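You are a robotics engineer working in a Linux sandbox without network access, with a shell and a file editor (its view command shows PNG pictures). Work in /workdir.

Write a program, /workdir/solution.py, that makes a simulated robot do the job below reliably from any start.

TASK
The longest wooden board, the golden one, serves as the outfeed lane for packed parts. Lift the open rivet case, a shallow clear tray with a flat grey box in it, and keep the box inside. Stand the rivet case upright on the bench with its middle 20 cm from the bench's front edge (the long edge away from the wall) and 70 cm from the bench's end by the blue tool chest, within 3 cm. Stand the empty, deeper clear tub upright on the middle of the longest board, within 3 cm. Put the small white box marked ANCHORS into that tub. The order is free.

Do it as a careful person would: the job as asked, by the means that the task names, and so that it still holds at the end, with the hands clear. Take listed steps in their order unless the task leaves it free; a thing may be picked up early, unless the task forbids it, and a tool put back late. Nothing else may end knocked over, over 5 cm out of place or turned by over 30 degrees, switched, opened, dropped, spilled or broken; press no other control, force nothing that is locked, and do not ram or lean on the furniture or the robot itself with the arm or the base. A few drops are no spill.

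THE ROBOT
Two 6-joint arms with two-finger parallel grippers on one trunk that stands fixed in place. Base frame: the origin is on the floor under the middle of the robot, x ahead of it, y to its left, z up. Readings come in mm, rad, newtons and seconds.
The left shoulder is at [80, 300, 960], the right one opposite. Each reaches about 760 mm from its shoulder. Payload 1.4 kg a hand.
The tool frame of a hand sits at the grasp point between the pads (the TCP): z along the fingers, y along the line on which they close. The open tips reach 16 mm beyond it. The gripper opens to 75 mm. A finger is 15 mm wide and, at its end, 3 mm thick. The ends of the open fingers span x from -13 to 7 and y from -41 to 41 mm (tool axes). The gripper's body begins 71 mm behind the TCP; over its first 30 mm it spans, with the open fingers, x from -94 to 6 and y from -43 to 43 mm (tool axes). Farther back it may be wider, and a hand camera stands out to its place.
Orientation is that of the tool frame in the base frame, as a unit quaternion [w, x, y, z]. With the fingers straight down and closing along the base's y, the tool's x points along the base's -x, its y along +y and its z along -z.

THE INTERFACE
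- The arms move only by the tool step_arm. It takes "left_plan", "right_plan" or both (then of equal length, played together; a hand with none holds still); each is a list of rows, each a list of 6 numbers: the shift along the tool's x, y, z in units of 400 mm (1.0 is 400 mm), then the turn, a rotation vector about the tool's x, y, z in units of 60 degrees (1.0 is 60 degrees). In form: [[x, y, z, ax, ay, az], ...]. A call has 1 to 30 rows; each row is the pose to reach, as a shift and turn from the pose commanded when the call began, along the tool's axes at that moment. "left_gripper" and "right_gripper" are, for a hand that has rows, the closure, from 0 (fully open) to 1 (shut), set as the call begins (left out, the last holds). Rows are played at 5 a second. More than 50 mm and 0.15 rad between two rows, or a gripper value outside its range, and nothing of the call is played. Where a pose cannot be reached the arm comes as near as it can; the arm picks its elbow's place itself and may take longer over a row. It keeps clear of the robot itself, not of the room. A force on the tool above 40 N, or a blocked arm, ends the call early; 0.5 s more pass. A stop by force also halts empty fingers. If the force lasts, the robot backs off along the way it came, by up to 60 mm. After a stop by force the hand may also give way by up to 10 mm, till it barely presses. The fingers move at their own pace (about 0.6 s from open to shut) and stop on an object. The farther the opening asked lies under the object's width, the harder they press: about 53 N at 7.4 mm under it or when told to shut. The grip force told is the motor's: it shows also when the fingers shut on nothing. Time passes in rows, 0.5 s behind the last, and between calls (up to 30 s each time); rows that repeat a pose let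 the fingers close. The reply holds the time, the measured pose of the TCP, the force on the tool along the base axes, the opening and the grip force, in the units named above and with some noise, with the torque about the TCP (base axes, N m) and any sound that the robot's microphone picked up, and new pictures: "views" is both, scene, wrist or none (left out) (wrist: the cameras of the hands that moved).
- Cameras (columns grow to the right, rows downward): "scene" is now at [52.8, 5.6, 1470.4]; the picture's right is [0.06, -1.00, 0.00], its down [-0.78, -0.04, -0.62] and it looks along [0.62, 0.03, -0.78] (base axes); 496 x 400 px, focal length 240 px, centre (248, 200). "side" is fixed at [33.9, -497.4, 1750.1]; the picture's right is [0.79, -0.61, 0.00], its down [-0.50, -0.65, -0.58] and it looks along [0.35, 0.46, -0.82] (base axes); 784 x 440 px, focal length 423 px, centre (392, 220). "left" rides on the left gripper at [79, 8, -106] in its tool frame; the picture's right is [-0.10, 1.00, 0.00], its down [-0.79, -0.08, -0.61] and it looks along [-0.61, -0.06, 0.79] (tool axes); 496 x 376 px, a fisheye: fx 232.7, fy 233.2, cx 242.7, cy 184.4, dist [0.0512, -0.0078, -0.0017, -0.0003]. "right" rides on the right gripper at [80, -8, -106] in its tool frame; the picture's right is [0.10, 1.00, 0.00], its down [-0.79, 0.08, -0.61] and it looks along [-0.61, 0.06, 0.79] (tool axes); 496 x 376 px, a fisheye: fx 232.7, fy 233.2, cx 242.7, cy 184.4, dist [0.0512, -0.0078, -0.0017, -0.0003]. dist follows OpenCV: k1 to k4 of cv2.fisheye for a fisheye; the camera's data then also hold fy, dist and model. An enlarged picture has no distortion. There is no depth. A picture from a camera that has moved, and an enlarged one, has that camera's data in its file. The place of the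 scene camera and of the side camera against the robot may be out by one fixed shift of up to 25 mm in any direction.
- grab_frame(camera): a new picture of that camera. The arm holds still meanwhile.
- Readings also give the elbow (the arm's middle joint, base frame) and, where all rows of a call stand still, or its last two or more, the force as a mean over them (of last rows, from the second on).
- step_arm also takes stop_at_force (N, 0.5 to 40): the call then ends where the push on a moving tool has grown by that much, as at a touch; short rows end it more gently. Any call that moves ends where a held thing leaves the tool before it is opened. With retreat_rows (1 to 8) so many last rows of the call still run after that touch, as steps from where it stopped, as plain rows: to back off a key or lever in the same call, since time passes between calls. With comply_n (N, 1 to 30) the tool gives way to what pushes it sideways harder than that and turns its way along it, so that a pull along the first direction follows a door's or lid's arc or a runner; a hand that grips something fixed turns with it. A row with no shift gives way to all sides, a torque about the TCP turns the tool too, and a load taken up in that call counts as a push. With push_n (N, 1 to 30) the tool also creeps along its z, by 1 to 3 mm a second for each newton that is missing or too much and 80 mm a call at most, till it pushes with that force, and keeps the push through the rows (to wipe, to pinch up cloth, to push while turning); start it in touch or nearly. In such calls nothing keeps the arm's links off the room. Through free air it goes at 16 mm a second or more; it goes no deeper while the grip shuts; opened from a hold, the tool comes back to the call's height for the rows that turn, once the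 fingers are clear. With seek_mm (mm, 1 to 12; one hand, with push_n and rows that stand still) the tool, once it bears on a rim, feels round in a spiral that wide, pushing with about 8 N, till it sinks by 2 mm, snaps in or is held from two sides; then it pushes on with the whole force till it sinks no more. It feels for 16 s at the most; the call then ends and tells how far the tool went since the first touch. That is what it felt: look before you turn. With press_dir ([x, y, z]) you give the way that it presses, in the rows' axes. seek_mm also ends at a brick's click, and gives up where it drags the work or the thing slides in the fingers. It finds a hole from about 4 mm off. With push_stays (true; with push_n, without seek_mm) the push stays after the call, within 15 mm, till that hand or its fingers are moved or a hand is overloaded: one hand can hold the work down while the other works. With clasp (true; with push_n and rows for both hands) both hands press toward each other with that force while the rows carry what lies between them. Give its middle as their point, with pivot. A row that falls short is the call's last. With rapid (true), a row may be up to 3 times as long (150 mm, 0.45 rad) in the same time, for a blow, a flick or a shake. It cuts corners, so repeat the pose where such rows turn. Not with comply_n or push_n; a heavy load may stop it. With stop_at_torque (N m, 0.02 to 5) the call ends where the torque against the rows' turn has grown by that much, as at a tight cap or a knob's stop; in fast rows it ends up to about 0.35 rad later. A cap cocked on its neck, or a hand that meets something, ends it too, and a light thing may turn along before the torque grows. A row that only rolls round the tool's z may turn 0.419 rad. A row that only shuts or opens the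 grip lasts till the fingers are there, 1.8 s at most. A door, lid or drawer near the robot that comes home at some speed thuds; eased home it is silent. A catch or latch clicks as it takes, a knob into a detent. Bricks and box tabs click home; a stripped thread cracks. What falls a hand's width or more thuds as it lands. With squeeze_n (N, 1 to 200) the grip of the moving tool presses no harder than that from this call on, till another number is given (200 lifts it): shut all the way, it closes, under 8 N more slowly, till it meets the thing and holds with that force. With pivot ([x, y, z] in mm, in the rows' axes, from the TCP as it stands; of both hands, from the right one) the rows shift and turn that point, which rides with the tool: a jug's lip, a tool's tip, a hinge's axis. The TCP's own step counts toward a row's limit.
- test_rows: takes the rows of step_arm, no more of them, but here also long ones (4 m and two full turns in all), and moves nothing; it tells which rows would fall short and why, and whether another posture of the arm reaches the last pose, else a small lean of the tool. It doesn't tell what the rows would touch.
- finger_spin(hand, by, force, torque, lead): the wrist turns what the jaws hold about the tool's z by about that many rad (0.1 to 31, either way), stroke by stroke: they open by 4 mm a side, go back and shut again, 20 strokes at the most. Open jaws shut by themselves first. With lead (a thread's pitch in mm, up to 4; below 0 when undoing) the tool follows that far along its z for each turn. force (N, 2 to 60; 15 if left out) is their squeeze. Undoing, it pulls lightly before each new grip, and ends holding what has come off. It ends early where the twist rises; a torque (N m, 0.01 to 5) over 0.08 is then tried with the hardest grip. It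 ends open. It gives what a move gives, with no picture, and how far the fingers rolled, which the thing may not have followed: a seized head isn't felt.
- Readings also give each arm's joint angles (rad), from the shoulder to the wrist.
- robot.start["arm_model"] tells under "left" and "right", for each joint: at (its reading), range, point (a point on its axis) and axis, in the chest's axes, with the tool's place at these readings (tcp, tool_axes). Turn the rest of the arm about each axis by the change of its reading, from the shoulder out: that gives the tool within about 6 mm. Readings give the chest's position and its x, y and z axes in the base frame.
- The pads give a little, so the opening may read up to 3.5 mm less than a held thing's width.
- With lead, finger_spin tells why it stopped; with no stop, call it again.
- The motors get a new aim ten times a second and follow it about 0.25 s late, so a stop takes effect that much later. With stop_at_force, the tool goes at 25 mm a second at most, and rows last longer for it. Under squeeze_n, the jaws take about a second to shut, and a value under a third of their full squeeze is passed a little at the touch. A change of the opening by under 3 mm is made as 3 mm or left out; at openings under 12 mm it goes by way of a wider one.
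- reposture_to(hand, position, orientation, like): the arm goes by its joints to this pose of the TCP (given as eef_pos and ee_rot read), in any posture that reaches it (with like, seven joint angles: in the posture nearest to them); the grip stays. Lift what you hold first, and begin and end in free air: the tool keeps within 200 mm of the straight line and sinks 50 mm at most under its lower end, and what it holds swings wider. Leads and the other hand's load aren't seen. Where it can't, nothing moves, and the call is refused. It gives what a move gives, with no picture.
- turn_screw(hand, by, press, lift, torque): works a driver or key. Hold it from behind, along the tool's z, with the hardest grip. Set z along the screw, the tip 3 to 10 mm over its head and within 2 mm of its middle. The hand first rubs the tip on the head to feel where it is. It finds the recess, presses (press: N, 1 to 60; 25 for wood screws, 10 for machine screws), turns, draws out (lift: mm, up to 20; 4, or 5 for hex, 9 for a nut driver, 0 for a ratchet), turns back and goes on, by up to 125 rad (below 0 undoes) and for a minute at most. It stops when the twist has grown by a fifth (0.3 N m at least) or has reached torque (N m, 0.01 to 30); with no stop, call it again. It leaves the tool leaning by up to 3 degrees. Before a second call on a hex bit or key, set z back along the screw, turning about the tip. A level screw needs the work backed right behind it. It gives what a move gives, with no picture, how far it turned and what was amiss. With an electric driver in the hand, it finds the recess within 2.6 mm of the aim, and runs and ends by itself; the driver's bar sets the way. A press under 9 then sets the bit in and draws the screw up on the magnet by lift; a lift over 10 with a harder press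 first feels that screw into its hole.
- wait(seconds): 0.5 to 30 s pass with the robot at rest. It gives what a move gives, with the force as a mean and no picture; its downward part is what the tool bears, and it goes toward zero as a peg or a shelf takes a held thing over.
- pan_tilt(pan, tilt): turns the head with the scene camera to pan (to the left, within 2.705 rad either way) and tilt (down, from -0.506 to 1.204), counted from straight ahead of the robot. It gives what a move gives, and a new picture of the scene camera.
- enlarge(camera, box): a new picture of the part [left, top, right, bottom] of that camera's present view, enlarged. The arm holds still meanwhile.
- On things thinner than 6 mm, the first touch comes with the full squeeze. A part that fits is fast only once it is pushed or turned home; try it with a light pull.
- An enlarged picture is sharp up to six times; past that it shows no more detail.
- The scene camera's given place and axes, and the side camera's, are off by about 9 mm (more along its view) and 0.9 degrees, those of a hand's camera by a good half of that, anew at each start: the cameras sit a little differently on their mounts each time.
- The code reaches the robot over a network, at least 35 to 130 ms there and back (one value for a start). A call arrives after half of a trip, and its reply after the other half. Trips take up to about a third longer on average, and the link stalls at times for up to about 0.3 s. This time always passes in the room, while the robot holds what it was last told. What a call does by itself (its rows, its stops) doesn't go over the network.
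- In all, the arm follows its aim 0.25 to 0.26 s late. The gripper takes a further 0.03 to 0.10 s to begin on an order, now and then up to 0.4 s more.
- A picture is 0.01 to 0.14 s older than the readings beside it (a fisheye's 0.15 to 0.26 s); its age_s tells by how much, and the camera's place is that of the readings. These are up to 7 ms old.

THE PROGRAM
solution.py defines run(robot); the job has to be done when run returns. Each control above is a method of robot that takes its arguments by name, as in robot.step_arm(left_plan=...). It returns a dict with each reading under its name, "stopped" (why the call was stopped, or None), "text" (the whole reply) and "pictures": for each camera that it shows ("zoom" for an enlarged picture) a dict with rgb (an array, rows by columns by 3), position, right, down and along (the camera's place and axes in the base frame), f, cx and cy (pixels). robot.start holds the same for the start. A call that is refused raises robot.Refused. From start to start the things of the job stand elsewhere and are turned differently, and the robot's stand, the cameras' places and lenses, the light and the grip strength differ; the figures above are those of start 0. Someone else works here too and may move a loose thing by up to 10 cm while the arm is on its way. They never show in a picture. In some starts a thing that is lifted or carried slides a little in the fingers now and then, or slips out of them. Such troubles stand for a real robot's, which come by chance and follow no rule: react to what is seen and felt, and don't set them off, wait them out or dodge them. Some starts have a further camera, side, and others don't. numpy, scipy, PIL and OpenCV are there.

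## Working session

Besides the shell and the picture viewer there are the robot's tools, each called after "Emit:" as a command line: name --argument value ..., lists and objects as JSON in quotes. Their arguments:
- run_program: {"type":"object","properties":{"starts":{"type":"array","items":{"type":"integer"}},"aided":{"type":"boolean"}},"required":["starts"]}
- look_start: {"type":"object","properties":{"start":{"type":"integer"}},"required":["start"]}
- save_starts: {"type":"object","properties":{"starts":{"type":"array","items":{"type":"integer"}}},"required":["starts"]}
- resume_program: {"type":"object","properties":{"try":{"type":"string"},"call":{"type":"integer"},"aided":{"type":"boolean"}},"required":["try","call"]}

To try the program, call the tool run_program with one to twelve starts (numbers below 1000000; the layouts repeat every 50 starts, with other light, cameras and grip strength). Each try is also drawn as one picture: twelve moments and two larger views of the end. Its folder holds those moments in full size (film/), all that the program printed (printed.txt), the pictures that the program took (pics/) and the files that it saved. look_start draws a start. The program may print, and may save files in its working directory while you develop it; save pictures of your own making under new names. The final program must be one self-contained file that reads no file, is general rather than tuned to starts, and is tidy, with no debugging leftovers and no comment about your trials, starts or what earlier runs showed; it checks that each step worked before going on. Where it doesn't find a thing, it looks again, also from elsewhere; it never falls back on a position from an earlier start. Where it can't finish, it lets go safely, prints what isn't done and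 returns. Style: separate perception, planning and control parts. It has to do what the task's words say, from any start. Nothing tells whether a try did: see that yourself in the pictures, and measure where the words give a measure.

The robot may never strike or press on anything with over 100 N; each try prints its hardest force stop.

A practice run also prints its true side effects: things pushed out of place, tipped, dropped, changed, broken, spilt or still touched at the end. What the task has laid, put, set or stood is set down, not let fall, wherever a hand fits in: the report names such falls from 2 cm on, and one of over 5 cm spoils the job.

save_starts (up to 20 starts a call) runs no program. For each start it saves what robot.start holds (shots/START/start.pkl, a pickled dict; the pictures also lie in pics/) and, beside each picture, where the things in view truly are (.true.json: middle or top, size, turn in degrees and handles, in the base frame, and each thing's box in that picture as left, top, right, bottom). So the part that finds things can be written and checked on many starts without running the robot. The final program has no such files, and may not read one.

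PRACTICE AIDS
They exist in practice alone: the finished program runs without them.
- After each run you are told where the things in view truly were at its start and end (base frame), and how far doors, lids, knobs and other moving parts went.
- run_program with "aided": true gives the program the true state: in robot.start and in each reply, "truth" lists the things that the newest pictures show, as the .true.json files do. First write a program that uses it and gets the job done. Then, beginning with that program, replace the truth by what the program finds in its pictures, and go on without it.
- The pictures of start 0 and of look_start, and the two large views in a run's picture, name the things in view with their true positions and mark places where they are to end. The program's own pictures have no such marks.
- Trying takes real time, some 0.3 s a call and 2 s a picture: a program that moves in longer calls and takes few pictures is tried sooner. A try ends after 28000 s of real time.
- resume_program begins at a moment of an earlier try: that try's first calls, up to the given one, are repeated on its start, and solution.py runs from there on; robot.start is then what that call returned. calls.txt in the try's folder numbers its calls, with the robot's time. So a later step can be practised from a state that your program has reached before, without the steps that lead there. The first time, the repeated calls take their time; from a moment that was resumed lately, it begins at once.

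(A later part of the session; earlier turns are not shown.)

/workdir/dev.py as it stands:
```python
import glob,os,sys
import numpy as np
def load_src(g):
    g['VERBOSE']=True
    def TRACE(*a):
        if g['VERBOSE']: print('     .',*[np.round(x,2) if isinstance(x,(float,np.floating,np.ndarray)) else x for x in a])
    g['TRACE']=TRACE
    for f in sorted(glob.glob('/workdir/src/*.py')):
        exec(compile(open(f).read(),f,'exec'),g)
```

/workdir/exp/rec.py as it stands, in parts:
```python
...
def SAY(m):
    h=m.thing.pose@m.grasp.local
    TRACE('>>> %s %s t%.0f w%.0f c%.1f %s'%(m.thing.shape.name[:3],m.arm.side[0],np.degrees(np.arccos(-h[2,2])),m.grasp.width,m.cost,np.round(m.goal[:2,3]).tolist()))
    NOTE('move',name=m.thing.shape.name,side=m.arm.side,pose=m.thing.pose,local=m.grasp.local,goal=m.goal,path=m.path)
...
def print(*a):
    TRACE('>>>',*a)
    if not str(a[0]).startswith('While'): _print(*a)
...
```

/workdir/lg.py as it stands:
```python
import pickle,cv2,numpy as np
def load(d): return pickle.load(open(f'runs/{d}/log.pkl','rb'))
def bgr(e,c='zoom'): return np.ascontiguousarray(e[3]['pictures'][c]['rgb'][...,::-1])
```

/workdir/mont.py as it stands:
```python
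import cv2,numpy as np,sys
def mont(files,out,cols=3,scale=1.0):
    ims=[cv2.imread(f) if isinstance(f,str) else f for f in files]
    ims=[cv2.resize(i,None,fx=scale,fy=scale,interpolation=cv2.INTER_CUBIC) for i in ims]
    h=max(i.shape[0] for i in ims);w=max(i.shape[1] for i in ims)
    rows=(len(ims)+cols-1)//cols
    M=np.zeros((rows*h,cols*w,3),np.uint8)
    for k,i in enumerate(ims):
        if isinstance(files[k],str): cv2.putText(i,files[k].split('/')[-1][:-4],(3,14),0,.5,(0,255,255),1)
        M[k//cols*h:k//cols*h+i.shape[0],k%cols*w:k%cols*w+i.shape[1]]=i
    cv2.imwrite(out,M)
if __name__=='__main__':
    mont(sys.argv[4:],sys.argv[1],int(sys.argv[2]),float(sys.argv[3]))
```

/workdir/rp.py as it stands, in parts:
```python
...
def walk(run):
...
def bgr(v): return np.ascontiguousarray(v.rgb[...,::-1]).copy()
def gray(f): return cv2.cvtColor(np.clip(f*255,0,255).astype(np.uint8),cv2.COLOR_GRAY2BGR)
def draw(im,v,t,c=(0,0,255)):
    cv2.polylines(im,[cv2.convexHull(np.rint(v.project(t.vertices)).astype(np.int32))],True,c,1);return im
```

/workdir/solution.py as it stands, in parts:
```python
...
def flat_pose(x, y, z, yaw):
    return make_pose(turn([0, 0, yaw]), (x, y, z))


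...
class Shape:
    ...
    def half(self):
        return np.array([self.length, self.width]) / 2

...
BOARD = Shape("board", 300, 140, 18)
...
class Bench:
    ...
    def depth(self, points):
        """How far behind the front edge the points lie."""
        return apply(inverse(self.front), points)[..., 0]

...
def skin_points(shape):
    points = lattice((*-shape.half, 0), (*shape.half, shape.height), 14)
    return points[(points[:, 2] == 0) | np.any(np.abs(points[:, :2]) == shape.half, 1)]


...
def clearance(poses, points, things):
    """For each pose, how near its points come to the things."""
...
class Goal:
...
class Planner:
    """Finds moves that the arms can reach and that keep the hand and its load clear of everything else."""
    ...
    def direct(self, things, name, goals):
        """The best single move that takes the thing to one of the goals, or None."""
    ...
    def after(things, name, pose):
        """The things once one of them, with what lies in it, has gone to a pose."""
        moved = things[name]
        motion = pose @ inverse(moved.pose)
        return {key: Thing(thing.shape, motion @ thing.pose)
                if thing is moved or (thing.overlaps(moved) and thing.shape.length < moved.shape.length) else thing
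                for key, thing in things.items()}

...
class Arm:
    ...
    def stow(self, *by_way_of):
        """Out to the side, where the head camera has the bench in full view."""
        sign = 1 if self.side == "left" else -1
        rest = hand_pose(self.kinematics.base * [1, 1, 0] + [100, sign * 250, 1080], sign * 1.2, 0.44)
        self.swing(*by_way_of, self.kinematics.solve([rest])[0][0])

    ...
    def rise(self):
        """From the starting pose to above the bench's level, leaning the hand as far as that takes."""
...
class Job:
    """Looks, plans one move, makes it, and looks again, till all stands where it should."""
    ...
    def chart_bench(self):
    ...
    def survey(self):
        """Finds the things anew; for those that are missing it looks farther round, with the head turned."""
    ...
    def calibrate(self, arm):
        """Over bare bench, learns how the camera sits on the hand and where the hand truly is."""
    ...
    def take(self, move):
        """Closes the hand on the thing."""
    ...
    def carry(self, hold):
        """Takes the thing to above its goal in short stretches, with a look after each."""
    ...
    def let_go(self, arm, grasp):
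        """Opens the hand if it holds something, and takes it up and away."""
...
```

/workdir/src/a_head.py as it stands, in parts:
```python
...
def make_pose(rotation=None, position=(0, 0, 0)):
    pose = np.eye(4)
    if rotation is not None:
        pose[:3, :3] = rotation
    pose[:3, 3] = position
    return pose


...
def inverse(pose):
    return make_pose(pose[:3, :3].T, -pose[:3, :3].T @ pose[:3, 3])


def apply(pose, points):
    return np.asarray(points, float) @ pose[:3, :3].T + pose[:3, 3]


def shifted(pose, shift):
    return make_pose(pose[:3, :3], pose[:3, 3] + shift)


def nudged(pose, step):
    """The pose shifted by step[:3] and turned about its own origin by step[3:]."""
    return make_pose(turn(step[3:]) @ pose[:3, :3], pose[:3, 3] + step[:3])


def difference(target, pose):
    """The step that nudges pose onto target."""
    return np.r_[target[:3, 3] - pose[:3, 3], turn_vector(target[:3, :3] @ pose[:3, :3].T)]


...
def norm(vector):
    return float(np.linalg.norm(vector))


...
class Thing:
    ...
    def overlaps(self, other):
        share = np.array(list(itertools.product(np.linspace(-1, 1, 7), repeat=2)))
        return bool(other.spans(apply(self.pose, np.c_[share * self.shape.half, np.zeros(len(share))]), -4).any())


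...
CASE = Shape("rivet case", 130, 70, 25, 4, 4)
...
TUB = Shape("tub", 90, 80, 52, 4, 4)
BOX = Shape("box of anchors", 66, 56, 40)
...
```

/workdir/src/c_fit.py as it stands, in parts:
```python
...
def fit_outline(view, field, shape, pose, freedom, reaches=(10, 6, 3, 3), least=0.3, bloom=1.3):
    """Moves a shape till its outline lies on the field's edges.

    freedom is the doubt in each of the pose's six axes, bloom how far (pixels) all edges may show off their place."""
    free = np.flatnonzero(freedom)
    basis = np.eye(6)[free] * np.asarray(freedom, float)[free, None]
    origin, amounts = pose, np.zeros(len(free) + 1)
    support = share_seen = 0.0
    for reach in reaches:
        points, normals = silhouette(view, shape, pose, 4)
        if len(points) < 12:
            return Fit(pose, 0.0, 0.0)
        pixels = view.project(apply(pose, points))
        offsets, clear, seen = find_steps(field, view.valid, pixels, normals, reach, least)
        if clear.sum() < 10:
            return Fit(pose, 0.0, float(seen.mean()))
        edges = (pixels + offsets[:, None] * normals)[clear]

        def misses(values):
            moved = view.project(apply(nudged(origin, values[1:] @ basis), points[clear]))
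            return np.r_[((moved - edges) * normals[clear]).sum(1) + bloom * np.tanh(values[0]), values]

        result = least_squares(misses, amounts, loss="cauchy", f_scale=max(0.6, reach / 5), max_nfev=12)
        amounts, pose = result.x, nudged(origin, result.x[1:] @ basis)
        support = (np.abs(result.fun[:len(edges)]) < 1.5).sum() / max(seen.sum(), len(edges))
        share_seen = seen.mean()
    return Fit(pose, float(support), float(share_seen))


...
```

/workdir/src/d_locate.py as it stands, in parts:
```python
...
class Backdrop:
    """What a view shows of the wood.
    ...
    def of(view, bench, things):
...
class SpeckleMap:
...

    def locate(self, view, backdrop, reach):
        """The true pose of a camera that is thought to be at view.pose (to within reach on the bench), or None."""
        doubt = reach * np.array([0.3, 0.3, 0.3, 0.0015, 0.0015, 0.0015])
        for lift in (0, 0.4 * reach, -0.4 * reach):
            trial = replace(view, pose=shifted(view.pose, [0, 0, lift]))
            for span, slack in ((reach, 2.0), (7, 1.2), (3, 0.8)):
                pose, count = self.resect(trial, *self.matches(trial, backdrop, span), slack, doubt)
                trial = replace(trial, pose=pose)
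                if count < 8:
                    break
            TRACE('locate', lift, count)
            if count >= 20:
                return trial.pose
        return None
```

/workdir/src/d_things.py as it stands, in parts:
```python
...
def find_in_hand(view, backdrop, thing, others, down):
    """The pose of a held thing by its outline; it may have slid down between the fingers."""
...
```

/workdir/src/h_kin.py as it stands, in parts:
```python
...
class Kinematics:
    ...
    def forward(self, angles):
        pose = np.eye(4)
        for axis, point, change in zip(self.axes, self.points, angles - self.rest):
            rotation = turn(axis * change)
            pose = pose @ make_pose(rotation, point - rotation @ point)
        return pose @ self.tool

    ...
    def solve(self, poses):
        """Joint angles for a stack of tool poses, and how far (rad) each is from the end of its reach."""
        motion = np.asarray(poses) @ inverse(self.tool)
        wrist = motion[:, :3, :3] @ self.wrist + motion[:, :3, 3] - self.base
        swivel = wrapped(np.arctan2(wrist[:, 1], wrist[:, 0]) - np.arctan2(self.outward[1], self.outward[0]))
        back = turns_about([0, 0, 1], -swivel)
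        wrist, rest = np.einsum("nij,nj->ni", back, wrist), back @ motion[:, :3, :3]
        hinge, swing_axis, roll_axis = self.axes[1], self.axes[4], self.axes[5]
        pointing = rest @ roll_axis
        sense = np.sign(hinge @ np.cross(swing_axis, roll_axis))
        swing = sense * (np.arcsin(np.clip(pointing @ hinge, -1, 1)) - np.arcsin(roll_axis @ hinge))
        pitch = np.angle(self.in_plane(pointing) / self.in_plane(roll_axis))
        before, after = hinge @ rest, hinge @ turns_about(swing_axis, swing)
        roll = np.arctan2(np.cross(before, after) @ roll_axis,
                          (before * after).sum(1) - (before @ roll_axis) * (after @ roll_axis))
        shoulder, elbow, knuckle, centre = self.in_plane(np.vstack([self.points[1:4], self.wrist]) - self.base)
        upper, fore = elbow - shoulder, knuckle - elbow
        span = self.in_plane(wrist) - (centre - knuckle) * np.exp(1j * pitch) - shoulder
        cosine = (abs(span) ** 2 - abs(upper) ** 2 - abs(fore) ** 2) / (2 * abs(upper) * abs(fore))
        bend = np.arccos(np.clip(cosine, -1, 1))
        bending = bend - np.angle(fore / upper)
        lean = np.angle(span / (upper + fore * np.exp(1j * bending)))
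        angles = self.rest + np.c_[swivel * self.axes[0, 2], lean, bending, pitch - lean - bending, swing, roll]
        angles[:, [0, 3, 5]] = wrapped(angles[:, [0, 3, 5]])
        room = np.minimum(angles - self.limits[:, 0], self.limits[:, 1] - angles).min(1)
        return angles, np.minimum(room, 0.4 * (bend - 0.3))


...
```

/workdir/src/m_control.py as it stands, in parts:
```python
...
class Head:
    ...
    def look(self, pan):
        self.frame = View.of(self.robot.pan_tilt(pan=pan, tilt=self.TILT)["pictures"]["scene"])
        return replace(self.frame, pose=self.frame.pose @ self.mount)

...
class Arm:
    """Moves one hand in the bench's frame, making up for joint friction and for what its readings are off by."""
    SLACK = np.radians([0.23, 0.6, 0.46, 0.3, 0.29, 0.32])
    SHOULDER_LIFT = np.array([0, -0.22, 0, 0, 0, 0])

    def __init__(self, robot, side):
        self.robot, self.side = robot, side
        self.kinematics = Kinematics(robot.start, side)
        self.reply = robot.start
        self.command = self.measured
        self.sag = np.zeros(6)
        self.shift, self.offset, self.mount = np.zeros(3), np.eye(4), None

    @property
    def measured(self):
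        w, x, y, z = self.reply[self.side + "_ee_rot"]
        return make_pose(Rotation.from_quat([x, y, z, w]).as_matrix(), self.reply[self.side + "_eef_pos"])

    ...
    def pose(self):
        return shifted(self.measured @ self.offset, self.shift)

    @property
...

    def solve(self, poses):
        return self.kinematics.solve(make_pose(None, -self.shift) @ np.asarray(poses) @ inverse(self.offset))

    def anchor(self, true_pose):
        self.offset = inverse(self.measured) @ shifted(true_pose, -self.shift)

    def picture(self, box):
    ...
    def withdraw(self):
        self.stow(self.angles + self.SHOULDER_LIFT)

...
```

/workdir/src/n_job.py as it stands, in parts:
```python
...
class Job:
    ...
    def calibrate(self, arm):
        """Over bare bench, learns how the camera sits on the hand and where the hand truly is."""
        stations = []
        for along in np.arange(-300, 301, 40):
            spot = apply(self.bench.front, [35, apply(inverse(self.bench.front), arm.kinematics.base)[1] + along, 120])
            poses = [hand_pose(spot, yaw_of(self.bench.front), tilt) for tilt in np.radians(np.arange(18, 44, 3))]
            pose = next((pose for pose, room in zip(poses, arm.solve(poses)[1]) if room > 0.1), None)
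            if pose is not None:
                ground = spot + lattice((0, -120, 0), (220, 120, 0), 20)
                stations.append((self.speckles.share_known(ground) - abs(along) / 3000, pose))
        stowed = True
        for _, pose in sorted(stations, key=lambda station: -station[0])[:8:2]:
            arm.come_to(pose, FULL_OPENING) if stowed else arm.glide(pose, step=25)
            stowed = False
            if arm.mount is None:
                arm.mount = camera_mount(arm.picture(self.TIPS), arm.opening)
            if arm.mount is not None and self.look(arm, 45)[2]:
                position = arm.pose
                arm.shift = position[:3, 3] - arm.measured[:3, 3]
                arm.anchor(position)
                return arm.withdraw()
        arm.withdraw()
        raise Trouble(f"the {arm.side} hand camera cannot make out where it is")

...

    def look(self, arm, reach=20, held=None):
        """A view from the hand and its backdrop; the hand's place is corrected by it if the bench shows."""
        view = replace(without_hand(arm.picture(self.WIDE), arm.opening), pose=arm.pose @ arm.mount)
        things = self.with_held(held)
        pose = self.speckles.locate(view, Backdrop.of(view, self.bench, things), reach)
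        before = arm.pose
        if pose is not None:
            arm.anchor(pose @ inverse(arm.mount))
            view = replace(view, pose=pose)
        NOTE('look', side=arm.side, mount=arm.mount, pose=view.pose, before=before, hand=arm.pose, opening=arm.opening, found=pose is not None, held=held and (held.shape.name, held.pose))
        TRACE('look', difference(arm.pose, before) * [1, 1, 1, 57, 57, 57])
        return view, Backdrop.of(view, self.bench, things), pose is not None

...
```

```bash
cd /workdir; export OMP_NUM_THREADS=1; cp -r src old/src3; python - <<'E'
import re
def sub(f,a,b,n=1):
    s=open(f).read(); assert s.count(a)>=1,(f,a); open(f,'w').write(s.replace(a,b) if n==0 else s.replace(a,b,n))
sub('src/h_kin.py','''    def solve(self, poses):
        """Joint angles for a stack of tool poses, and how far (rad) each is from the end of its reach."""''','''    def solve(self, poses, zero=np.zeros(6)):
        """Joint readings (the true angles less zero) for a stack of tool poses, and the room (rad) left in the reach."""''')
sub('src/h_kin.py','''        angles = self.rest + np.c_[''','''        angles = self.rest - zero + np.c_[''')
sub('src/h_kin.py','''0.4 * (bend - 0.3))''','''0.4 * (bend - zero[2] - 0.3))''')
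sub('src/m_control.py','''    """Moves one hand in the bench's frame, making up for joint friction and for what its readings are off by."""
''','''    """Moves one hand in the bench's frame, making up for joint friction and for what its readings are off by.

    The hand truly is at stand @ forward(readings + zero) @ offset; all three are learnt from sightings."""
''')
sub('src/m_control.py','''    SHOULDER_LIFT = np.array([0, -0.22, 0, 0, 0, 0])
''','''    SHOULDER_LIFT = np.array([0, -0.22, 0, 0, 0, 0])
    DOUBT = np.r_[20, 20, 20, np.radians([0.3, 0.3, 0.3, 1, 0.5, 0.6, 2, 1.5, 2])]
    SCATTER = np.r_[1, 1, 1, np.radians([0.25] * 3)]
''')
sub('src/m_control.py','''        self.shift, self.offset, self.mount = np.zeros(3), np.eye(4), None
''','''        self.stand, self.zero, self.offset = np.eye(4), np.zeros(6), np.eye(4)
        self.sightings, self.mount = [], None
''')
sub('src/m_control.py','''        return shifted(self.measured @ self.offset, self.shift)
''','''        return self.stand @ self.kinematics.forward(self.angles + self.zero) @ self.offset
''')
sub('src/m_control.py','''        return self.kinematics.solve(make_pose(None, -self.shift) @ np.asarray(poses) @ inverse(self.offset))

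    def anchor(self, true_pose):
        self.offset = inverse(self.measured) @ shifted(true_pose, -self.shift)
''','''        return self.kinematics.solve(inverse(self.stand) @ np.asarray(poses) @ inverse(self.offset), self.zero)

    def anchor(self, true_pose):
        self.offset = self.offset @ inverse(self.pose) @ true_pose

    def learn(self, true_pose):
        """Takes in where the hand truly is now."""
        self.sightings = self.sightings[-24:] + [(self.angles, true_pose)]
        pivot = make_pose(None, true_pose[:3, 3])

        def unpack(values):
            return nudged(pivot, (values * self.DOUBT)[:6]) @ inverse(pivot), (values * self.DOUBT)[6:]

        def misses(values):
            stand, zero = unpack(values)
            return np.concatenate([values] + [difference(pose, stand @ self.kinematics.forward(angles + zero)) / self.SCATTER
                                              for angles, pose in self.sightings])

        self.stand, self.zero = unpack(least_squares(misses, np.zeros(12), max_nfev=4).x)
        self.anchor(true_pose)
''')
sub('src/n_job.py','''            if arm.mount is not None and self.look(arm, 45)[2]:
                position = arm.pose
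                arm.shift = position[:3, 3] - arm.measured[:3, 3]
                arm.anchor(position)
                return arm.withdraw()''','''            if arm.mount is not None and self.look(arm)[2]:
                return arm.withdraw()''')
sub('src/n_job.py','def look(self, arm, reach=20, held=None):','def look(self, arm, held=None):')
sub('src/n_job.py','Backdrop.of(view, self.bench, things), reach)','Backdrop.of(view, self.bench, things), bool(arm.sightings))')
sub('src/n_job.py','arm.anchor(pose @ inverse(arm.mount))','arm.learn(pose @ inverse(arm.mount))')
sub('src/d_locate.py','''    def locate(self, view, backdrop, reach):
        """The true pose of a camera that is thought to be at view.pose (to within reach on the bench), or None."""
        doubt = reach * np.array([0.3, 0.3, 0.3, 0.0015, 0.0015, 0.0015])
        for lift in (0, 0.4 * reach, -0.4 * reach):
            trial = replace(view, pose=shifted(view.pose, [0, 0, lift]))
''','''    def locate(self, view, backdrop, likely_near):
        """The true pose of a camera that is thought to be at view.pose, or None."""
        for reach, lift in [(20, 0)] * likely_near + [(45, 0), (45, -12), (45, 12), (45, -24), (45, 24)]:
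            doubt = reach * np.array([0.3, 0.3, 0.3, 0.0015, 0.0015, 0.0015])
            trial = replace(view, pose=shifted(view.pose, [0, 0, lift]))
''')
E
cat > t22.py <<'E'
from rp import *
import pickle
D=pickle.load(open('looks.pkl','rb'))
class R: pass
E=[];T=[]
for run,(model,ch,rows) in D.items():
  for side in('left','right'):
    r=R();r.start={'arm_model':model,**ch,side+'_ee_rot':[0,0,1,0],side+'_eef_pos':[300,0,1000]}
    a=Arm(r,side);lastq=None
    for row in [x for x in rows if x['side']==side]:
        x,y,z,w=Rotation.from_matrix(row['meas'][:3,:3]).as_quat()
        a.reply={side+'_ee_rot':[w,x,y,z],side+'_eef_pos':row['meas'][:3,3]}
        e=difference(row['true'],a.pose)
        if lastq is not None and np.abs(row['q']-lastq).max()>0.25: E.append([norm(e[:3]),np.degrees(norm(e[3:]))])
        t=time.time();a.learn(row['true']);T.append(time.time()-t);lastq=row['q']
        assert np.abs(a.solve([row['true']])[0][0]-a.angles).max()<1e-4, np.abs(a.solve([row['true']])[0][0]-a.angles).max()
    if a.sightings: print(run,side,len(a.sightings),np.degrees(a.zero),difference(a.offset,np.eye(4))*[1,1,1,57,57,57])
E=np.array(E);print(E.mean(0),np.percentile(E,90,axis=0),E.max(0),np.mean(T),max(T))
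E
python t22.py
```

```text
Traceback (most recent call last):
  File "/workdir/t22.py", line 16, in <module>
    assert np.abs(a.solve([row['true']])[0][0]-a.angles).max()<1e-4, np.abs(a.solve([row['true']])[0][0]-a.angles).max()
           ^^^^^^^^^^^^^^^^^^^^^^^^^^^^^^^^^^^^^^^^^^^^^^^^^^^^^^^^
AssertionError: 0.00012256520745124178
```

```bash
cd /workdir; export OMP_NUM_THREADS=1; sed -i 's/max()<1e-4/max()<1e-3/' t22.py; python t22.py
```

```text
005_start0 left 5 [ 0.27 -0.06 -0.04 -2.85 -0.37  1.63] [-0.01 -0.09 -0.34 -0.32  0.28 -0.01]
005_start0 right 15 [ 0.42  0.28 -0.39 -1.92  2.53 -4.15] [-0.23 -1.02  0.26  0.08  0.07 -0.22]
005_start15 left 1 [ 0.38  0.24  0.31  3.18 -0.04 -3.13] [-0.03  0.04  0.02 -0.    0.05  0.05]
005_start15 right 12 [-1.04  0.52  0.04 -1.78 -0.92 -1.52] [ 1.07 -1.29 -0.53  0.3   0.4   0.02]
006_start15 right 10 [-0.93 -0.05  0.17 -2.11 -0.52 -1.56] [-0.11  0.35 -0.13  0.    0.11 -0.05]
007_start0 left 7 [ 0.37  0.07 -0.13 -2.81 -0.18  1.6 ] [-0.16 -0.03 -0.24 -0.32  0.18  0.02]
007_start0 right 13 [ 0.57  0.23 -0.21 -1.73  2.36 -3.91] [ 0.1  -0.53 -0.16  0.34  0.25 -0.13]
007_start15 left 12 [ 0.87  0.17  0.2   3.98  0.01 -2.92] [ 1.02 -0.24  0.56  0.07  0.2   0.14]
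007_start15 right 18 [-0.89  1.17 -0.09 -1.84 -0.91 -1.44] [ 0.71  0.8   0.34  0.03  0.18 -0.07]
008_start1 left 1 [-0.12  0.13  0.14  0.92 -1.53  0.94] [-0.01  0.01  0.04  0.04  0.03 -0.01]
008_start1 right 1 [-0.49  0.24  0.3   2.62 -0.07  2.82] [-0.01  0.02  0.04 -0.01  0.04  0.04]
008_start2 left 8 [ 0.5   0.37 -0.33 -2.49  1.39  0.14] [ 0.31 -0.8  -0.28  0.15  0.15 -0.  ]
008_start2 right 25 [-0.16  0.39 -0.07 -2.68 -1.27  2.31] [ 1.7  -0.26  1.1  -0.27  0.19  0.11]
008_start3 left 6 [ 1.22  0.1   0.24 -0.81  0.35 -0.17] [ 0.36 -0.75 -0.58 -0.09  0.08  0.2 ]
008_start3 right 19 [-0.73  0.49  0.2   1.73  1.72  1.32] [ 0.31  0.98 -0.43 -0.04  0.14 -0.17]
008_start4 left 7 [ 0.19 -0.03  0.03 -0.62 -0.24 -0.13] [ 0.24 -0.19 -0.32 -0.26  0.16  0.3 ]
008_start4 right 25 [-0.47 -0.01  0.12  0.93 -1.4  -0.82] [ 0.79  0.36  1.05  0.06 -0.04  0.16]
008_start5 left 5 [-0.47 -0.18 -0.24 -4.39  0.66 -0.57] [-0.27  1.41  0.64 -0.15 -0.06  0.14]
008_start5 right 25 [ 0.94  0.61  0.07  2.52  1.53 -0.03] [ 0.33 -1.33 -0.14  0.05  0.   -0.07]
008_start6 left 1 [ 0.21  0.23  0.23  1.88  1.43 -1.39] [-0.03 -0.03  0.04 -0.05  0.02  0.02]
008_start6 right 23 [-0.5   0.46  0.55 -0.56 -0.81 -0.77] [ 1.13  2.76 -0.17 -0.13  0.12 -0.2 ]
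[ 1.81  0.42] [ 3.21  0.76] [ 5.54  1.84] 0.07617529444821435 0.19816875457763672
```

```bash
cd /workdir; export OMP_NUM_THREADS=1; cat ih.py lv.py pm.py; python ih.py 008_start3 008_start4 | head -70
```

```text
from rp import *
import glob,os
NM={CASE.name:'rivet case',TUB.name:'wall anchor tub',BOX.name:'box of anchors'}
for a in sys.argv[1:]:
  for d in sorted(glob.glob(f'runs/{a}*')):
    run=os.path.basename(d);line=''
    for st in walk(run):
        if st.tag=='note:move':
            if line: print(line)
            h=st.e[1]['pose']@st.e[1]['local']
            line='%s %s t%.0f off(%.0f,%.0f): '%(run[4:],st.e[1]['name'][:3],np.degrees(np.arccos(-h[2,2])),*st.e[1]['local'][:2,3])
        if st.tag=='note:inhand':
            k=st.e[1];t=st.truth[NM[k['name']]];sh=st.things[k['name']].shape
            p=k['hand']@(k['pose'] if k['pose'] is not None else k['prior'])
            z=apply(p,[0,0,sh.height/2])[2]-st.bench.z+920
            line+='%s%.0f/%.0f°%+.0f  '%('?' if k['pose'] is None else '',np.degrees(np.arccos(p[2,2])),t['tilt'],z-t['centre'][2])
    print(line)
from rp import *
ims=[]
for a in sys.argv[2:]:
  run,ns=a.split(':');ns=list(map(int,ns.split(',')))
  for st in walk(run):
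    if st.tag=='note:look' and st.n in ns:
        b=Backdrop.of(st.view,st.bench,st.all);im=bgr(st.view);g=gray(b.grey*0.7*np.where(b.strip,1,0.4));g[...,1][b.bare]=90
        for t in st.all+[st.bench.board]: draw(im,st.view,t);draw(g,st.view,t)
        cv2.putText(im,str(st.n),(3,16),0,.6,(0,255,255),2)
        ims+=[im[:380],g[:380]]
mont(ims,'view/pm.png',4,float(sys.argv[1]))
import lg,sys,cv2,numpy as np
from mont import mont
L=[e for e in lg.load(sys.argv[1]) if not e[0].startswith('note')]
ims=[]
for k in map(int,sys.argv[4:]):
    p=L[k][2]['pictures'];im=np.ascontiguousarray(list(p.values())[0]['rgb'][...,::-1])
    cv2.putText(im,str(k),(3,16),0,.6,(0,255,255),2);ims.append(im)
mont(ims,'view/pm.png',int(sys.argv[2]),float(sys.argv[3]))
start3 tub t27 off(43,-0): 
start3 riv t51 off(-45,0): 0/0°+0  1/2°+1  ?1/2°+0  ?1/2°+0  2/2°+1  
start3 riv t45 off(-30,0): 7/0°-7  5/6°-1  1/1°-1  
start3 tub t57 off(43,-0): 1/0°+1  0/1°+1  1/2°+1  1/2°+1  
start3 box t69 off(-10,0): ?0/0°+0  1/1°+1  1/1°+0  1/1°-3  2/3°-8  
start4 tub t24 off(-43,0): 1/0°+0  0/0°+1  1/0°+0  1/1°-0  0/1°+0  
start4 riv t48 off(-45,0): 0/0°+0  0/1°+0  ?1/1°+0  1/1°-0  1/1°+1  
start4 riv t39 off(-15,0): 5/0°-4  3/5°-1  1/1°-1  1/1°-0  
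start4 tub t48 off(12,38): 0/0°+0  1/1°+0  1/2°+1  1/1°+1  1/1°+1  
start4 box t51 off(0,0): 0/0°+0  1/1°+0  1/1°+0  2/2°+0  2/3°-0  
```

```bash
cd /workdir; export OMP_NUM_THREADS=1; cat > t23.py <<'E'
from rp import *
ims=[]
for a in sys.argv[1:]:
  run,ns=a.split(':');ns=list(map(int,ns.split(',')))
  for st in walk(run):
    if st.tag=='note:inhand' and st.n in ns:
        k=st.e[1];sh=st.things[k['name']].shape
        b=Backdrop.of(st.view,st.bench,st.all);im=bgr(st.view);g=gray(b.grey*0.7*np.where(b.strip,1,0.4))
        for i in (im,g):
            draw(i,st.view,Thing(sh,k['hand']@k['prior']),(0,255,0))
            if k['pose'] is not None: draw(i,st.view,Thing(sh,k['hand']@k['pose']))
        cv2.putText(im,str(st.n),(3,16),0,.6,(0,255,255),2)
        ims+=[im,g]
mont(ims,'view/pm.png',2,1.0)
E
python t23.py 008_start3:92 008_start4:117; grep -n -A3 "^  92\|^  91" runs/008_start3/trace.txt | head
```

```text
69:  91   grip 69.1 [ 1.17 -0.31  1.12]
70:  92   locate 0 91
71:  92   look [-0.3   0.44  0.18 -0.07  0.    0.03]
72:  92   outline [0.73 0.84] [0.74 0.84] [0.35 0.86]
73:  92   in hand [-2.56 -0.43 -6.75 -0.12  6.92  0.21]
74-  96   locate 0 95
75-  96   look [ 0.71  2.19 -0.32 -0.08  0.03  0.25]
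76-  96   outline [0.98 0.58] [0.32 0.62] [0.18 0.69]
```

View /workdir/view/pm.png

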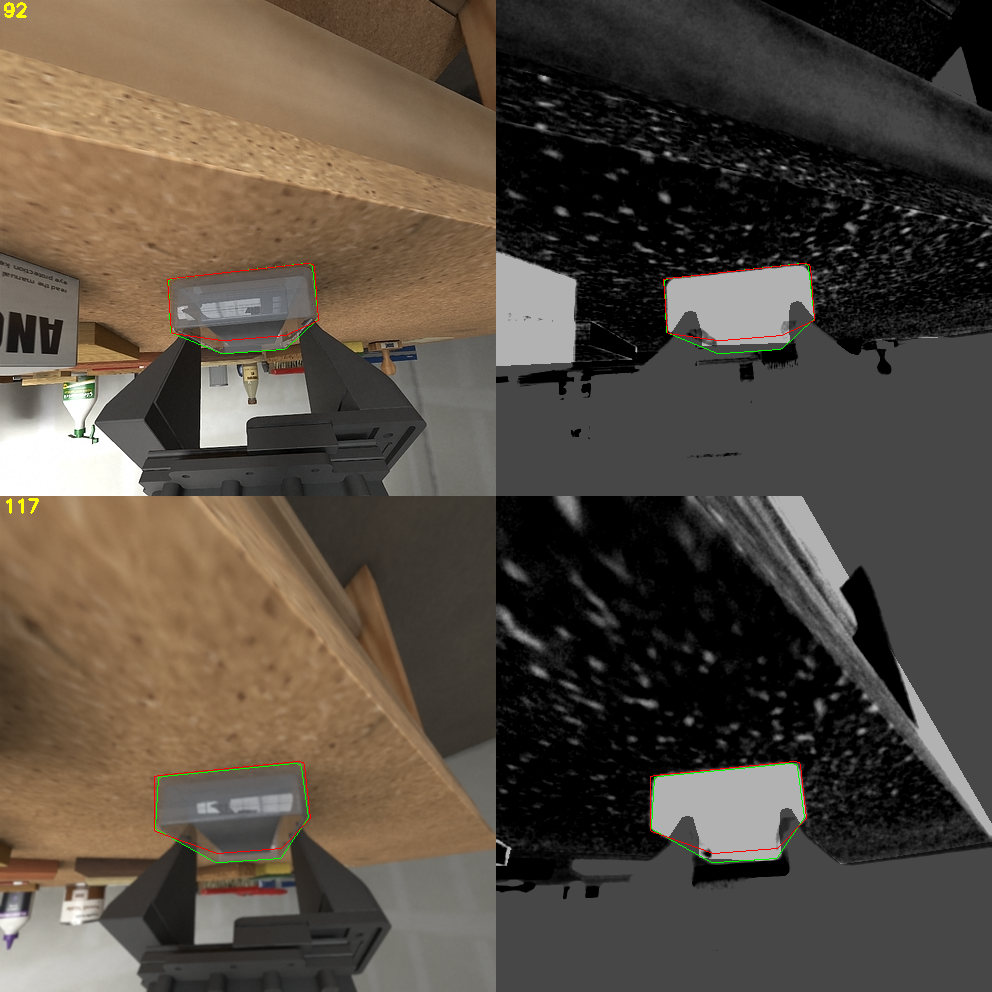

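```bash
cd /workdir; export OMP_NUM_THREADS=1; cat > t24.py <<'E'
from rp import *
import glob,os
VERBOSE=False
NM={CASE.name:'rivet case',TUB.name:'wall anchor tub',BOX.name:'box of anchors'}
for a in sys.argv[1:]:
  for d in sorted(glob.glob(f'runs/{a}*')):
    run=os.path.basename(d);line='';first=True
    for st in walk(run):
        if st.tag=='note:move':
            if line and ':  ' not in line+' ' or len(line)>45: print(line)
            h=st.e[1]['pose']@st.e[1]['local'];first=True;prior=None
            line='%s %s t%.0f off(%.0f,%.0f): '%(run[4:],st.e[1]['name'][:3],np.degrees(np.arccos(-h[2,2])),*st.e[1]['local'][:2,3])
        if st.tag=='note:inhand':
            k=st.e[1];t=st.truth[NM[k['name']]];sh=st.things[k['name']].shape
            if k['name']==BOX.name and not first: continue
            first=False
            prior=k['prior'] if prior is None else prior
            to=inverse(k['hand']);b=Backdrop.of(st.view,st.bench,st.all)
            others=[Thing(o.shape,to@o.pose) for o in st.all if not o.overlaps(st.held)]
            pose=find_in_hand(replace(st.view,pose=st.lk['mount']),b,Thing(sh,prior),others,-to[:3,2])
            prior=prior if pose is None else pose
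            p=k['hand']@prior
            z=apply(p,[0,0,sh.height/2])[2]-st.bench.z+920
            line+='%s%.0f/%.0f°%+.0f  '%('?' if pose is None else '',np.degrees(np.arccos(p[2,2])),t['tilt'],z-t['centre'][2])
    if len(line)>45: print(line)
E
python t24.py 007 008 > /tmp/a.txt &
sed 's/        if clear.sum() < 10:/        clear \&= seen\n        if clear.sum() < 10:/' -i src/c_fit.py; sleep 3; python t24.py 007 008 > /tmp/b.txt; wait; paste -d'\n' /tmp/a.txt /tmp/b.txt | uniq
```

```text
     . outline [ 1.    0.62] [ 0.98  0.62] [ 0.98  0.62]
     . outline [ 0.98  0.58] [ 0.98  0.58] [ 0.    0.64]
     . outline [ 0.98  0.59] [ 0.98  0.6 ] [ 0.    0.64]
     . outline [ 1.    0.55] [ 1.    0.55] [ 0.    0.63]
     . outline [ 1.   0.6] [ 1.   0.6] [ 0.23  0.66]
start0 riv t45 off(-15,0): 0/0°-0  1/0°-0  1/2°+1  1/2°+1  1/2°+2  
     . outline [ 1.    0.58] [ 1.    0.59] [ 0.31  0.81]
     . outline [ 1.    0.54] [ 1.    0.54] [ 0.33  0.66]
     . outline [ 1.    0.48] [ 1.    0.48] [ 0.54  0.62]
     . outline [ 1.    0.42] [ 1.    0.42] [ 0.22  0.52]
start0 tub t45 off(43,-0): 1/0°+1  0/1°+0  2/2°+0  2/2°+1  
     . outline [ 0.98  0.57] [ 0.98  0.57] [ 0.49  0.65]
start0 box t51 off(0,0): 1/0°-0  
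     . outline [ 1.    0.73] [ 1.    0.73] [ 1.    0.73]
start15 box t21 off(0,0): 0/0°+1  
     . outline [ 0.96  0.47] [ 0.19  0.62] [ 0.14  0.65]
     . outline [ 0.  0.] [ 0.    0.42] [ 0.    0.52]
     . outline [ 0.92  0.43] [ 0.28  0.48] [ 0.    0.63]
     . outline [ 0.97  0.43] [ 0.15  0.55] [ 0.15  0.63]
     . outline [ 0.93  0.49] [ 0.3   0.59] [ 0.26  0.63]
start15 riv t57 off(0,0): 0/0°+0  ?0/1°+1  1/1°+1  1/1°+1  1/1°+2  
     . outline [ 0.95  0.59] [ 0.95  0.59] [ 0.28  0.54]
     . outline [ 0.98  0.59] [ 0.98  0.6 ] [ 0.21  0.83]
     . outline [ 0.98  0.59] [ 0.98  0.59] [ 0.21  0.6 ]
start15 riv t39 off(-15,0): 1/0°+2  1/1°+1  1/1°+0  
     . outline [ 0.99  0.59] [ 0.99  0.59] [ 0.33  0.86]
     . outline [ 0.99  0.54] [ 0.99  0.54] [ 0.4   0.63]
     . outline [ 1.    0.54] [ 1.    0.54] [ 0.39  0.63]
     . outline [ 0.96  0.49] [ 0.97  0.49] [ 0.36  0.57]
start15 tub t42 off(0,38): 1/0°+0  0/1°+0  1/1°+0  1/1°-1  
     . outline [ 1.    0.48] [ 1.    0.48] [ 0.34  0.61]
     . outline [ 0.97  0.64] [ 0.97  0.64] [ 0.97  0.64]
     . outline [ 1.    0.64] [ 1.    0.64] [ 1.    0.64]
     . outline [ 0.99  0.62] [ 0.99  0.62] [ 0.99  0.62]
     . outline [ 0.97  0.58] [ 0.97  0.58] [ 0.97  0.58]
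start2 tub t27 off(0,38): 0/0°+0  0/1°-0  1/1°-1  1/2°-0  
     . outline [ 1.    0.52] [ 1.    0.52] [ 0.41  0.64]
     . outline [ 1.    0.48] [ 1.    0.48] [ 0.    0.62]
     . outline [ 0.97  0.46] [ 0.97  0.46] [ 0.    0.62]
start2 riv t51 off(-30,0): 0/0°-0  1/1°+0  1/1°-0  
     . outline [ 1.    0.43] [ 1.    0.44] [ 0.    0.58]
     . outline [ 1.    0.42] [ 1.    0.42] [ 0.    0.59]
     . outline [ 1.    0.43] [ 1.    0.43] [ 0.   0.6]
     . outline [ 1.    0.42] [ 1.    0.43] [ 0.18  0.59]
start2 riv t48 off(-45,0): 0/0°+0  1/1°+1  1/2°+0  2/2°+0  
     . outline [ 0.99  0.53] [ 0.99  0.53] [ 0.45  0.65]
     . outline [ 1.    0.45] [ 1.    0.45] [ 0.3   0.63]
     . outline [ 1.    0.43] [ 1.    0.42] [ 0.48  0.55]
     . outline [ 1.    0.38] [ 1.    0.37] [ 0.15  0.5 ]
start2 tub t54 off(0,-38): 1/0°+1  1/1°+0  1/2°+1  1/3°+1  
     . outline [ 0.98  0.57] [ 0.96  0.57] [ 0.44  0.68]
start2 box t54 off(0,10): 1/0°-0  
     . outline [ 1.    0.52] [ 1.    0.52] [ 0.36  0.67]
     . outline [ 1.    0.43] [ 1.    0.45] [ 0.3  0.6]
     . outline [ 0.85  0.44] [ 0.85  0.44] [ 0.    0.61]
     . outline [ 0.  0.] [ 0.    0.37] [ 0.    0.47]
     . outline [ 0.    0.01] [ 0.    0.43] [ 0.    0.51]
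     . outline [ 1.   0.4] [ 1.    0.42] [ 0.    0.59]
start3 riv t51 off(-45,0): 0/0°-0  1/2°+1  ?1/2°+0  ?1/2°+0  2/2°+1  
     . outline [ 1.   0.6] [ 0.74  0.84] [ 0.36  0.84]
     . outline [ 0.98  0.58] [ 1.    0.58] [ 0.24  0.6 ]
     . outline [ 1.    0.59] [ 1.    0.59] [ 0.22  0.6 ]
start3 riv t45 off(-30,0): 0/0°-0  6/6°+0  1/1°-0  
     . outline [ 1.   0.5] [ 0.36  0.56] [ 0.35  0.61]
     . outline [ 1.    0.42] [ 0.23  0.5 ] [ 0.19  0.57]
     . outline [ 1.    0.39] [ 0.15  0.45] [ 0.15  0.54]
     . outline [ 1.    0.29] [ 0.    0.38] [ 0.    0.44]
start3 tub t57 off(43,-0): 1/0°+1  1/1°+1  1/2°+2  1/2°+1  
     . outline [ 0.    0.31] [ 0.    0.31] [ 0.   0.3]
     . outline [ 1.    0.64] [ 1.    0.64] [ 1.    0.64]
     . outline [ 1.    0.49] [ 1.    0.49] [ 1.    0.49]
     . outline [ 1.    0.59] [ 1.    0.59] [ 1.    0.59]
     . outline [ 1.    0.58] [ 1.    0.58] [ 1.    0.58]
start4 tub t24 off(-43,0): 1/0°+0  0/0°+1  1/0°+0  1/1°-1  0/1°+0  
     . outline [ 1.    0.43] [ 1.    0.43] [ 0.    0.59]
     . outline [ 1.    0.43] [ 1.    0.43] [ 0.   0.6]
     . outline [ 0.  0.] [ 0.    0.41] [ 0.    0.49]
     . outline [ 1.    0.24] [ 1.    0.24] [ 0.    0.52]
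     . outline [ 1.    0.43] [ 1.    0.43] [ 0.    0.61]
start4 riv t48 off(-45,0): 0/0°+0  1/1°-0  ?1/1°+0  1/1°-0  1/1°+0  
     . outline [ 1.    0.59] [ 0.81  0.8 ] [ 0.15  0.78]
     . outline [ 1.    0.58] [ 1.    0.59] [ 0.3   0.59]
     . outline [ 1.    0.59] [ 1.    0.59] [ 0.11  0.59]
     . outline [ 0.98  0.59] [ 0.98  0.58] [ 0.21  0.6 ]
start4 riv t39 off(-15,0): 0/0°+2  5/5°+0  1/1°+0  1/1°+0  
     . outline [ 0.99  0.52] [ 0.37  0.63] [ 0.36  0.64]
     . outline [ 0.99  0.49] [ 0.41  0.57] [ 0.38  0.57]
     . outline [ 1.    0.46] [ 0.99  0.46] [ 0.28  0.6 ]
     . outline [ 1.    0.47] [ 1.    0.47] [ 0.3   0.57]
     . outline [ 1.    0.43] [ 1.    0.43] [ 0.24  0.54]
start4 tub t48 off(12,38): 0/0°+0  1/1°+0  1/2°+1  1/1°+1  1/1°+1  
     . outline [ 1.    0.59] [ 1.    0.57] [ 0.43  0.64]
     . outline [ 1.    0.61] [ 1.    0.63] [ 0.28  0.89]
start5 box t48 off(0,0): 0/0°+0  
     . outline [ 1.    0.59] [ 1.    0.59] [ 0.36  0.67]
     . outline [ 1.    0.53] [ 1.    0.53] [ 0.39  0.58]
     . outline [ 0.7   0.44] [ 0.7   0.44] [ 0.24  0.53]
     . outline [ 0.67  0.41] [ 0.67  0.42] [ 0.16  0.55]
     . outline [ 1.    0.39] [ 1.    0.39] [ 0.15  0.5 ]
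start5 tub t45 off(43,-0): 1/0°+1  2/2°+1  2/2°-2  1/2°-0  2/2°+1  
     . outline [ 1.    0.29] [ 1.   0.3] [ 0.    0.56]
     . outline [ 0.  0.] [ 0.33  0.42] [ 0.33  0.42]
     . outline [ 1.    0.29] [ 1.    0.31] [ 0.    0.54]
     . outline [ 0.    0.11] [ 0.    0.13] [ 0.    0.53]
     . outline [ 0.95  0.31] [ 0.95  0.3 ] [ 0.    0.56]
start5 riv t57 off(-45,0): 0/0°-1  ?1/1°-1  2/1°-1  ?1/1°-1  2/1°-1  
     . outline [ 1.    0.47] [ 1.    0.48] [ 0.    0.72]
     . outline [ 1.    0.48] [ 1.    0.49] [ 0.    0.66]
start5 riv t48 off(-45,0): 0/0°+1  1/1°+0  
     . outline [ 1.    0.41] [ 0.29  0.46] [ 0.27  0.53]
     . outline [ 1.   0.2] [ 1.    0.22] [ 0.    0.43]
     . outline [ 0.  0.] [ 0.    0.31] [ 0.    0.38]
     . outline [ 0.  0.] [ 0.    0.33] [ 0.   0.4]
     . outline [ 1.   0.3] [ 1.    0.31] [ 0.    0.41]
start5 tub t60 off(0,38): 1/0°+1  1/1°+1  ?1/1°-0  ?1/1°+0  0/1°+1  
     . outline [ 1.    0.36] [ 0.    0.11] [ 0.    0.12]
start5 box t66 off(0,0): 0/0°-1  
     . outline [ 1.    0.35] [ 0.    0.05] [ 0.    0.07]
     . outline [ 1.    0.48] [ 1.    0.48] [ 0.    0.64]
     . outline [ 1.    0.48] [ 1.    0.48] [ 0.    0.58]
     . outline [ 1.    0.47] [ 1.    0.48] [ 0.    0.57]
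     . outline [ 1.    0.48] [ 1.    0.49] [ 0.    0.57]
     . outline [ 1.    0.48] [ 1.    0.47] [ 0.2  0.6]
start6 riv t45 off(-45,0): 0/0°+1  1/1°+0  1/1°+0  1/2°+0  1/2°+1  
     . outline [ 1.    0.62] [ 1.    0.62] [ 0.4   0.77]
     . outline [ 1.    0.59] [ 1.    0.59] [ 0.31  0.9 ]
     . outline [ 1.    0.57] [ 1.    0.57] [ 0.39  0.73]
     . outline [ 1.    0.56] [ 1.    0.56] [ 0.4   0.68]
     . outline [ 1.    0.47] [ 1.    0.47] [ 0.39  0.57]
start6 tub t42 off(0,38): 2/0°+1  0/2°+1  0/2°+1  1/2°+0  1/2°+1  
     . outline [ 0.98  0.58] [ 0.98  0.58] [ 0.28  0.82]
```

```bash
cd /workdir; export OMP_NUM_THREADS=1; echo "import rp; rp.VERBOSE=False" > /tmp/x; sed -i 's/^VERBOSE=False/import rp; rp.VERBOSE=False/' t24.py
cat > exp/e_tilt.py <<'E'

def _straddle(job, name, rng):
    th=job.things[name];b=job.bench.board.pose;goals=[]
    for _ in range(400):
        out=rng.uniform(4,26);ax=rng.integers(2);sg=rng.choice([-1,1])
        p=rng.uniform(-1,1,2)*BOARD.half;p[ax]=sg*(BOARD.half[ax]+out)
        w=apply(b,[*p,BOARD.height])
        if job.bench.depth(w)>job.bench.strip-60: continue
        pose=flat_pose(*w,rng.uniform(0,6.28))
        others=[o for k,o in job.things.items() if not o.overlaps(th)]
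        if clearance(pose,skin_points(th.shape),[Thing(replace(o.shape,wall=0),o.pose) for o in others])>25: goals.append(Goal(pose,rng.uniform(0,6)))
    return job.planner.direct(job.things,name,goals[:40])
def _drop(job,name,rng):
    move=_straddle(job,name,rng)
    if move is None: print('no move',name);return False
    SAY(move)
    try:
        hold=job.take(move);job.carry(hold)
    except Trouble as t: print('While',t)
    job.let_go(move.arm,move.grasp)
    old=Planner.after(job.things,name,move.goal)
    job.survey()
    return old
def _erun(self):
    for arm in self.arms:
        arm.rise();arm.stow()
    self.chart_bench();self.survey()
    for arm in self.arms: self.calibrate(arm)
    rng=np.random.default_rng(int(abs(self.things[TUB.name].pose[1,3])))
    for name in (BOX.name,TUB.name,CASE.name):
        old=_drop(self,name,rng)
        if old: self.things=old
        self.check_unmoved=lambda **k:None
Job.run=_erun
E
cat src/*.py exp/e_tilt.py exp/rec.py > solution.py
```

```text
(no output)
```

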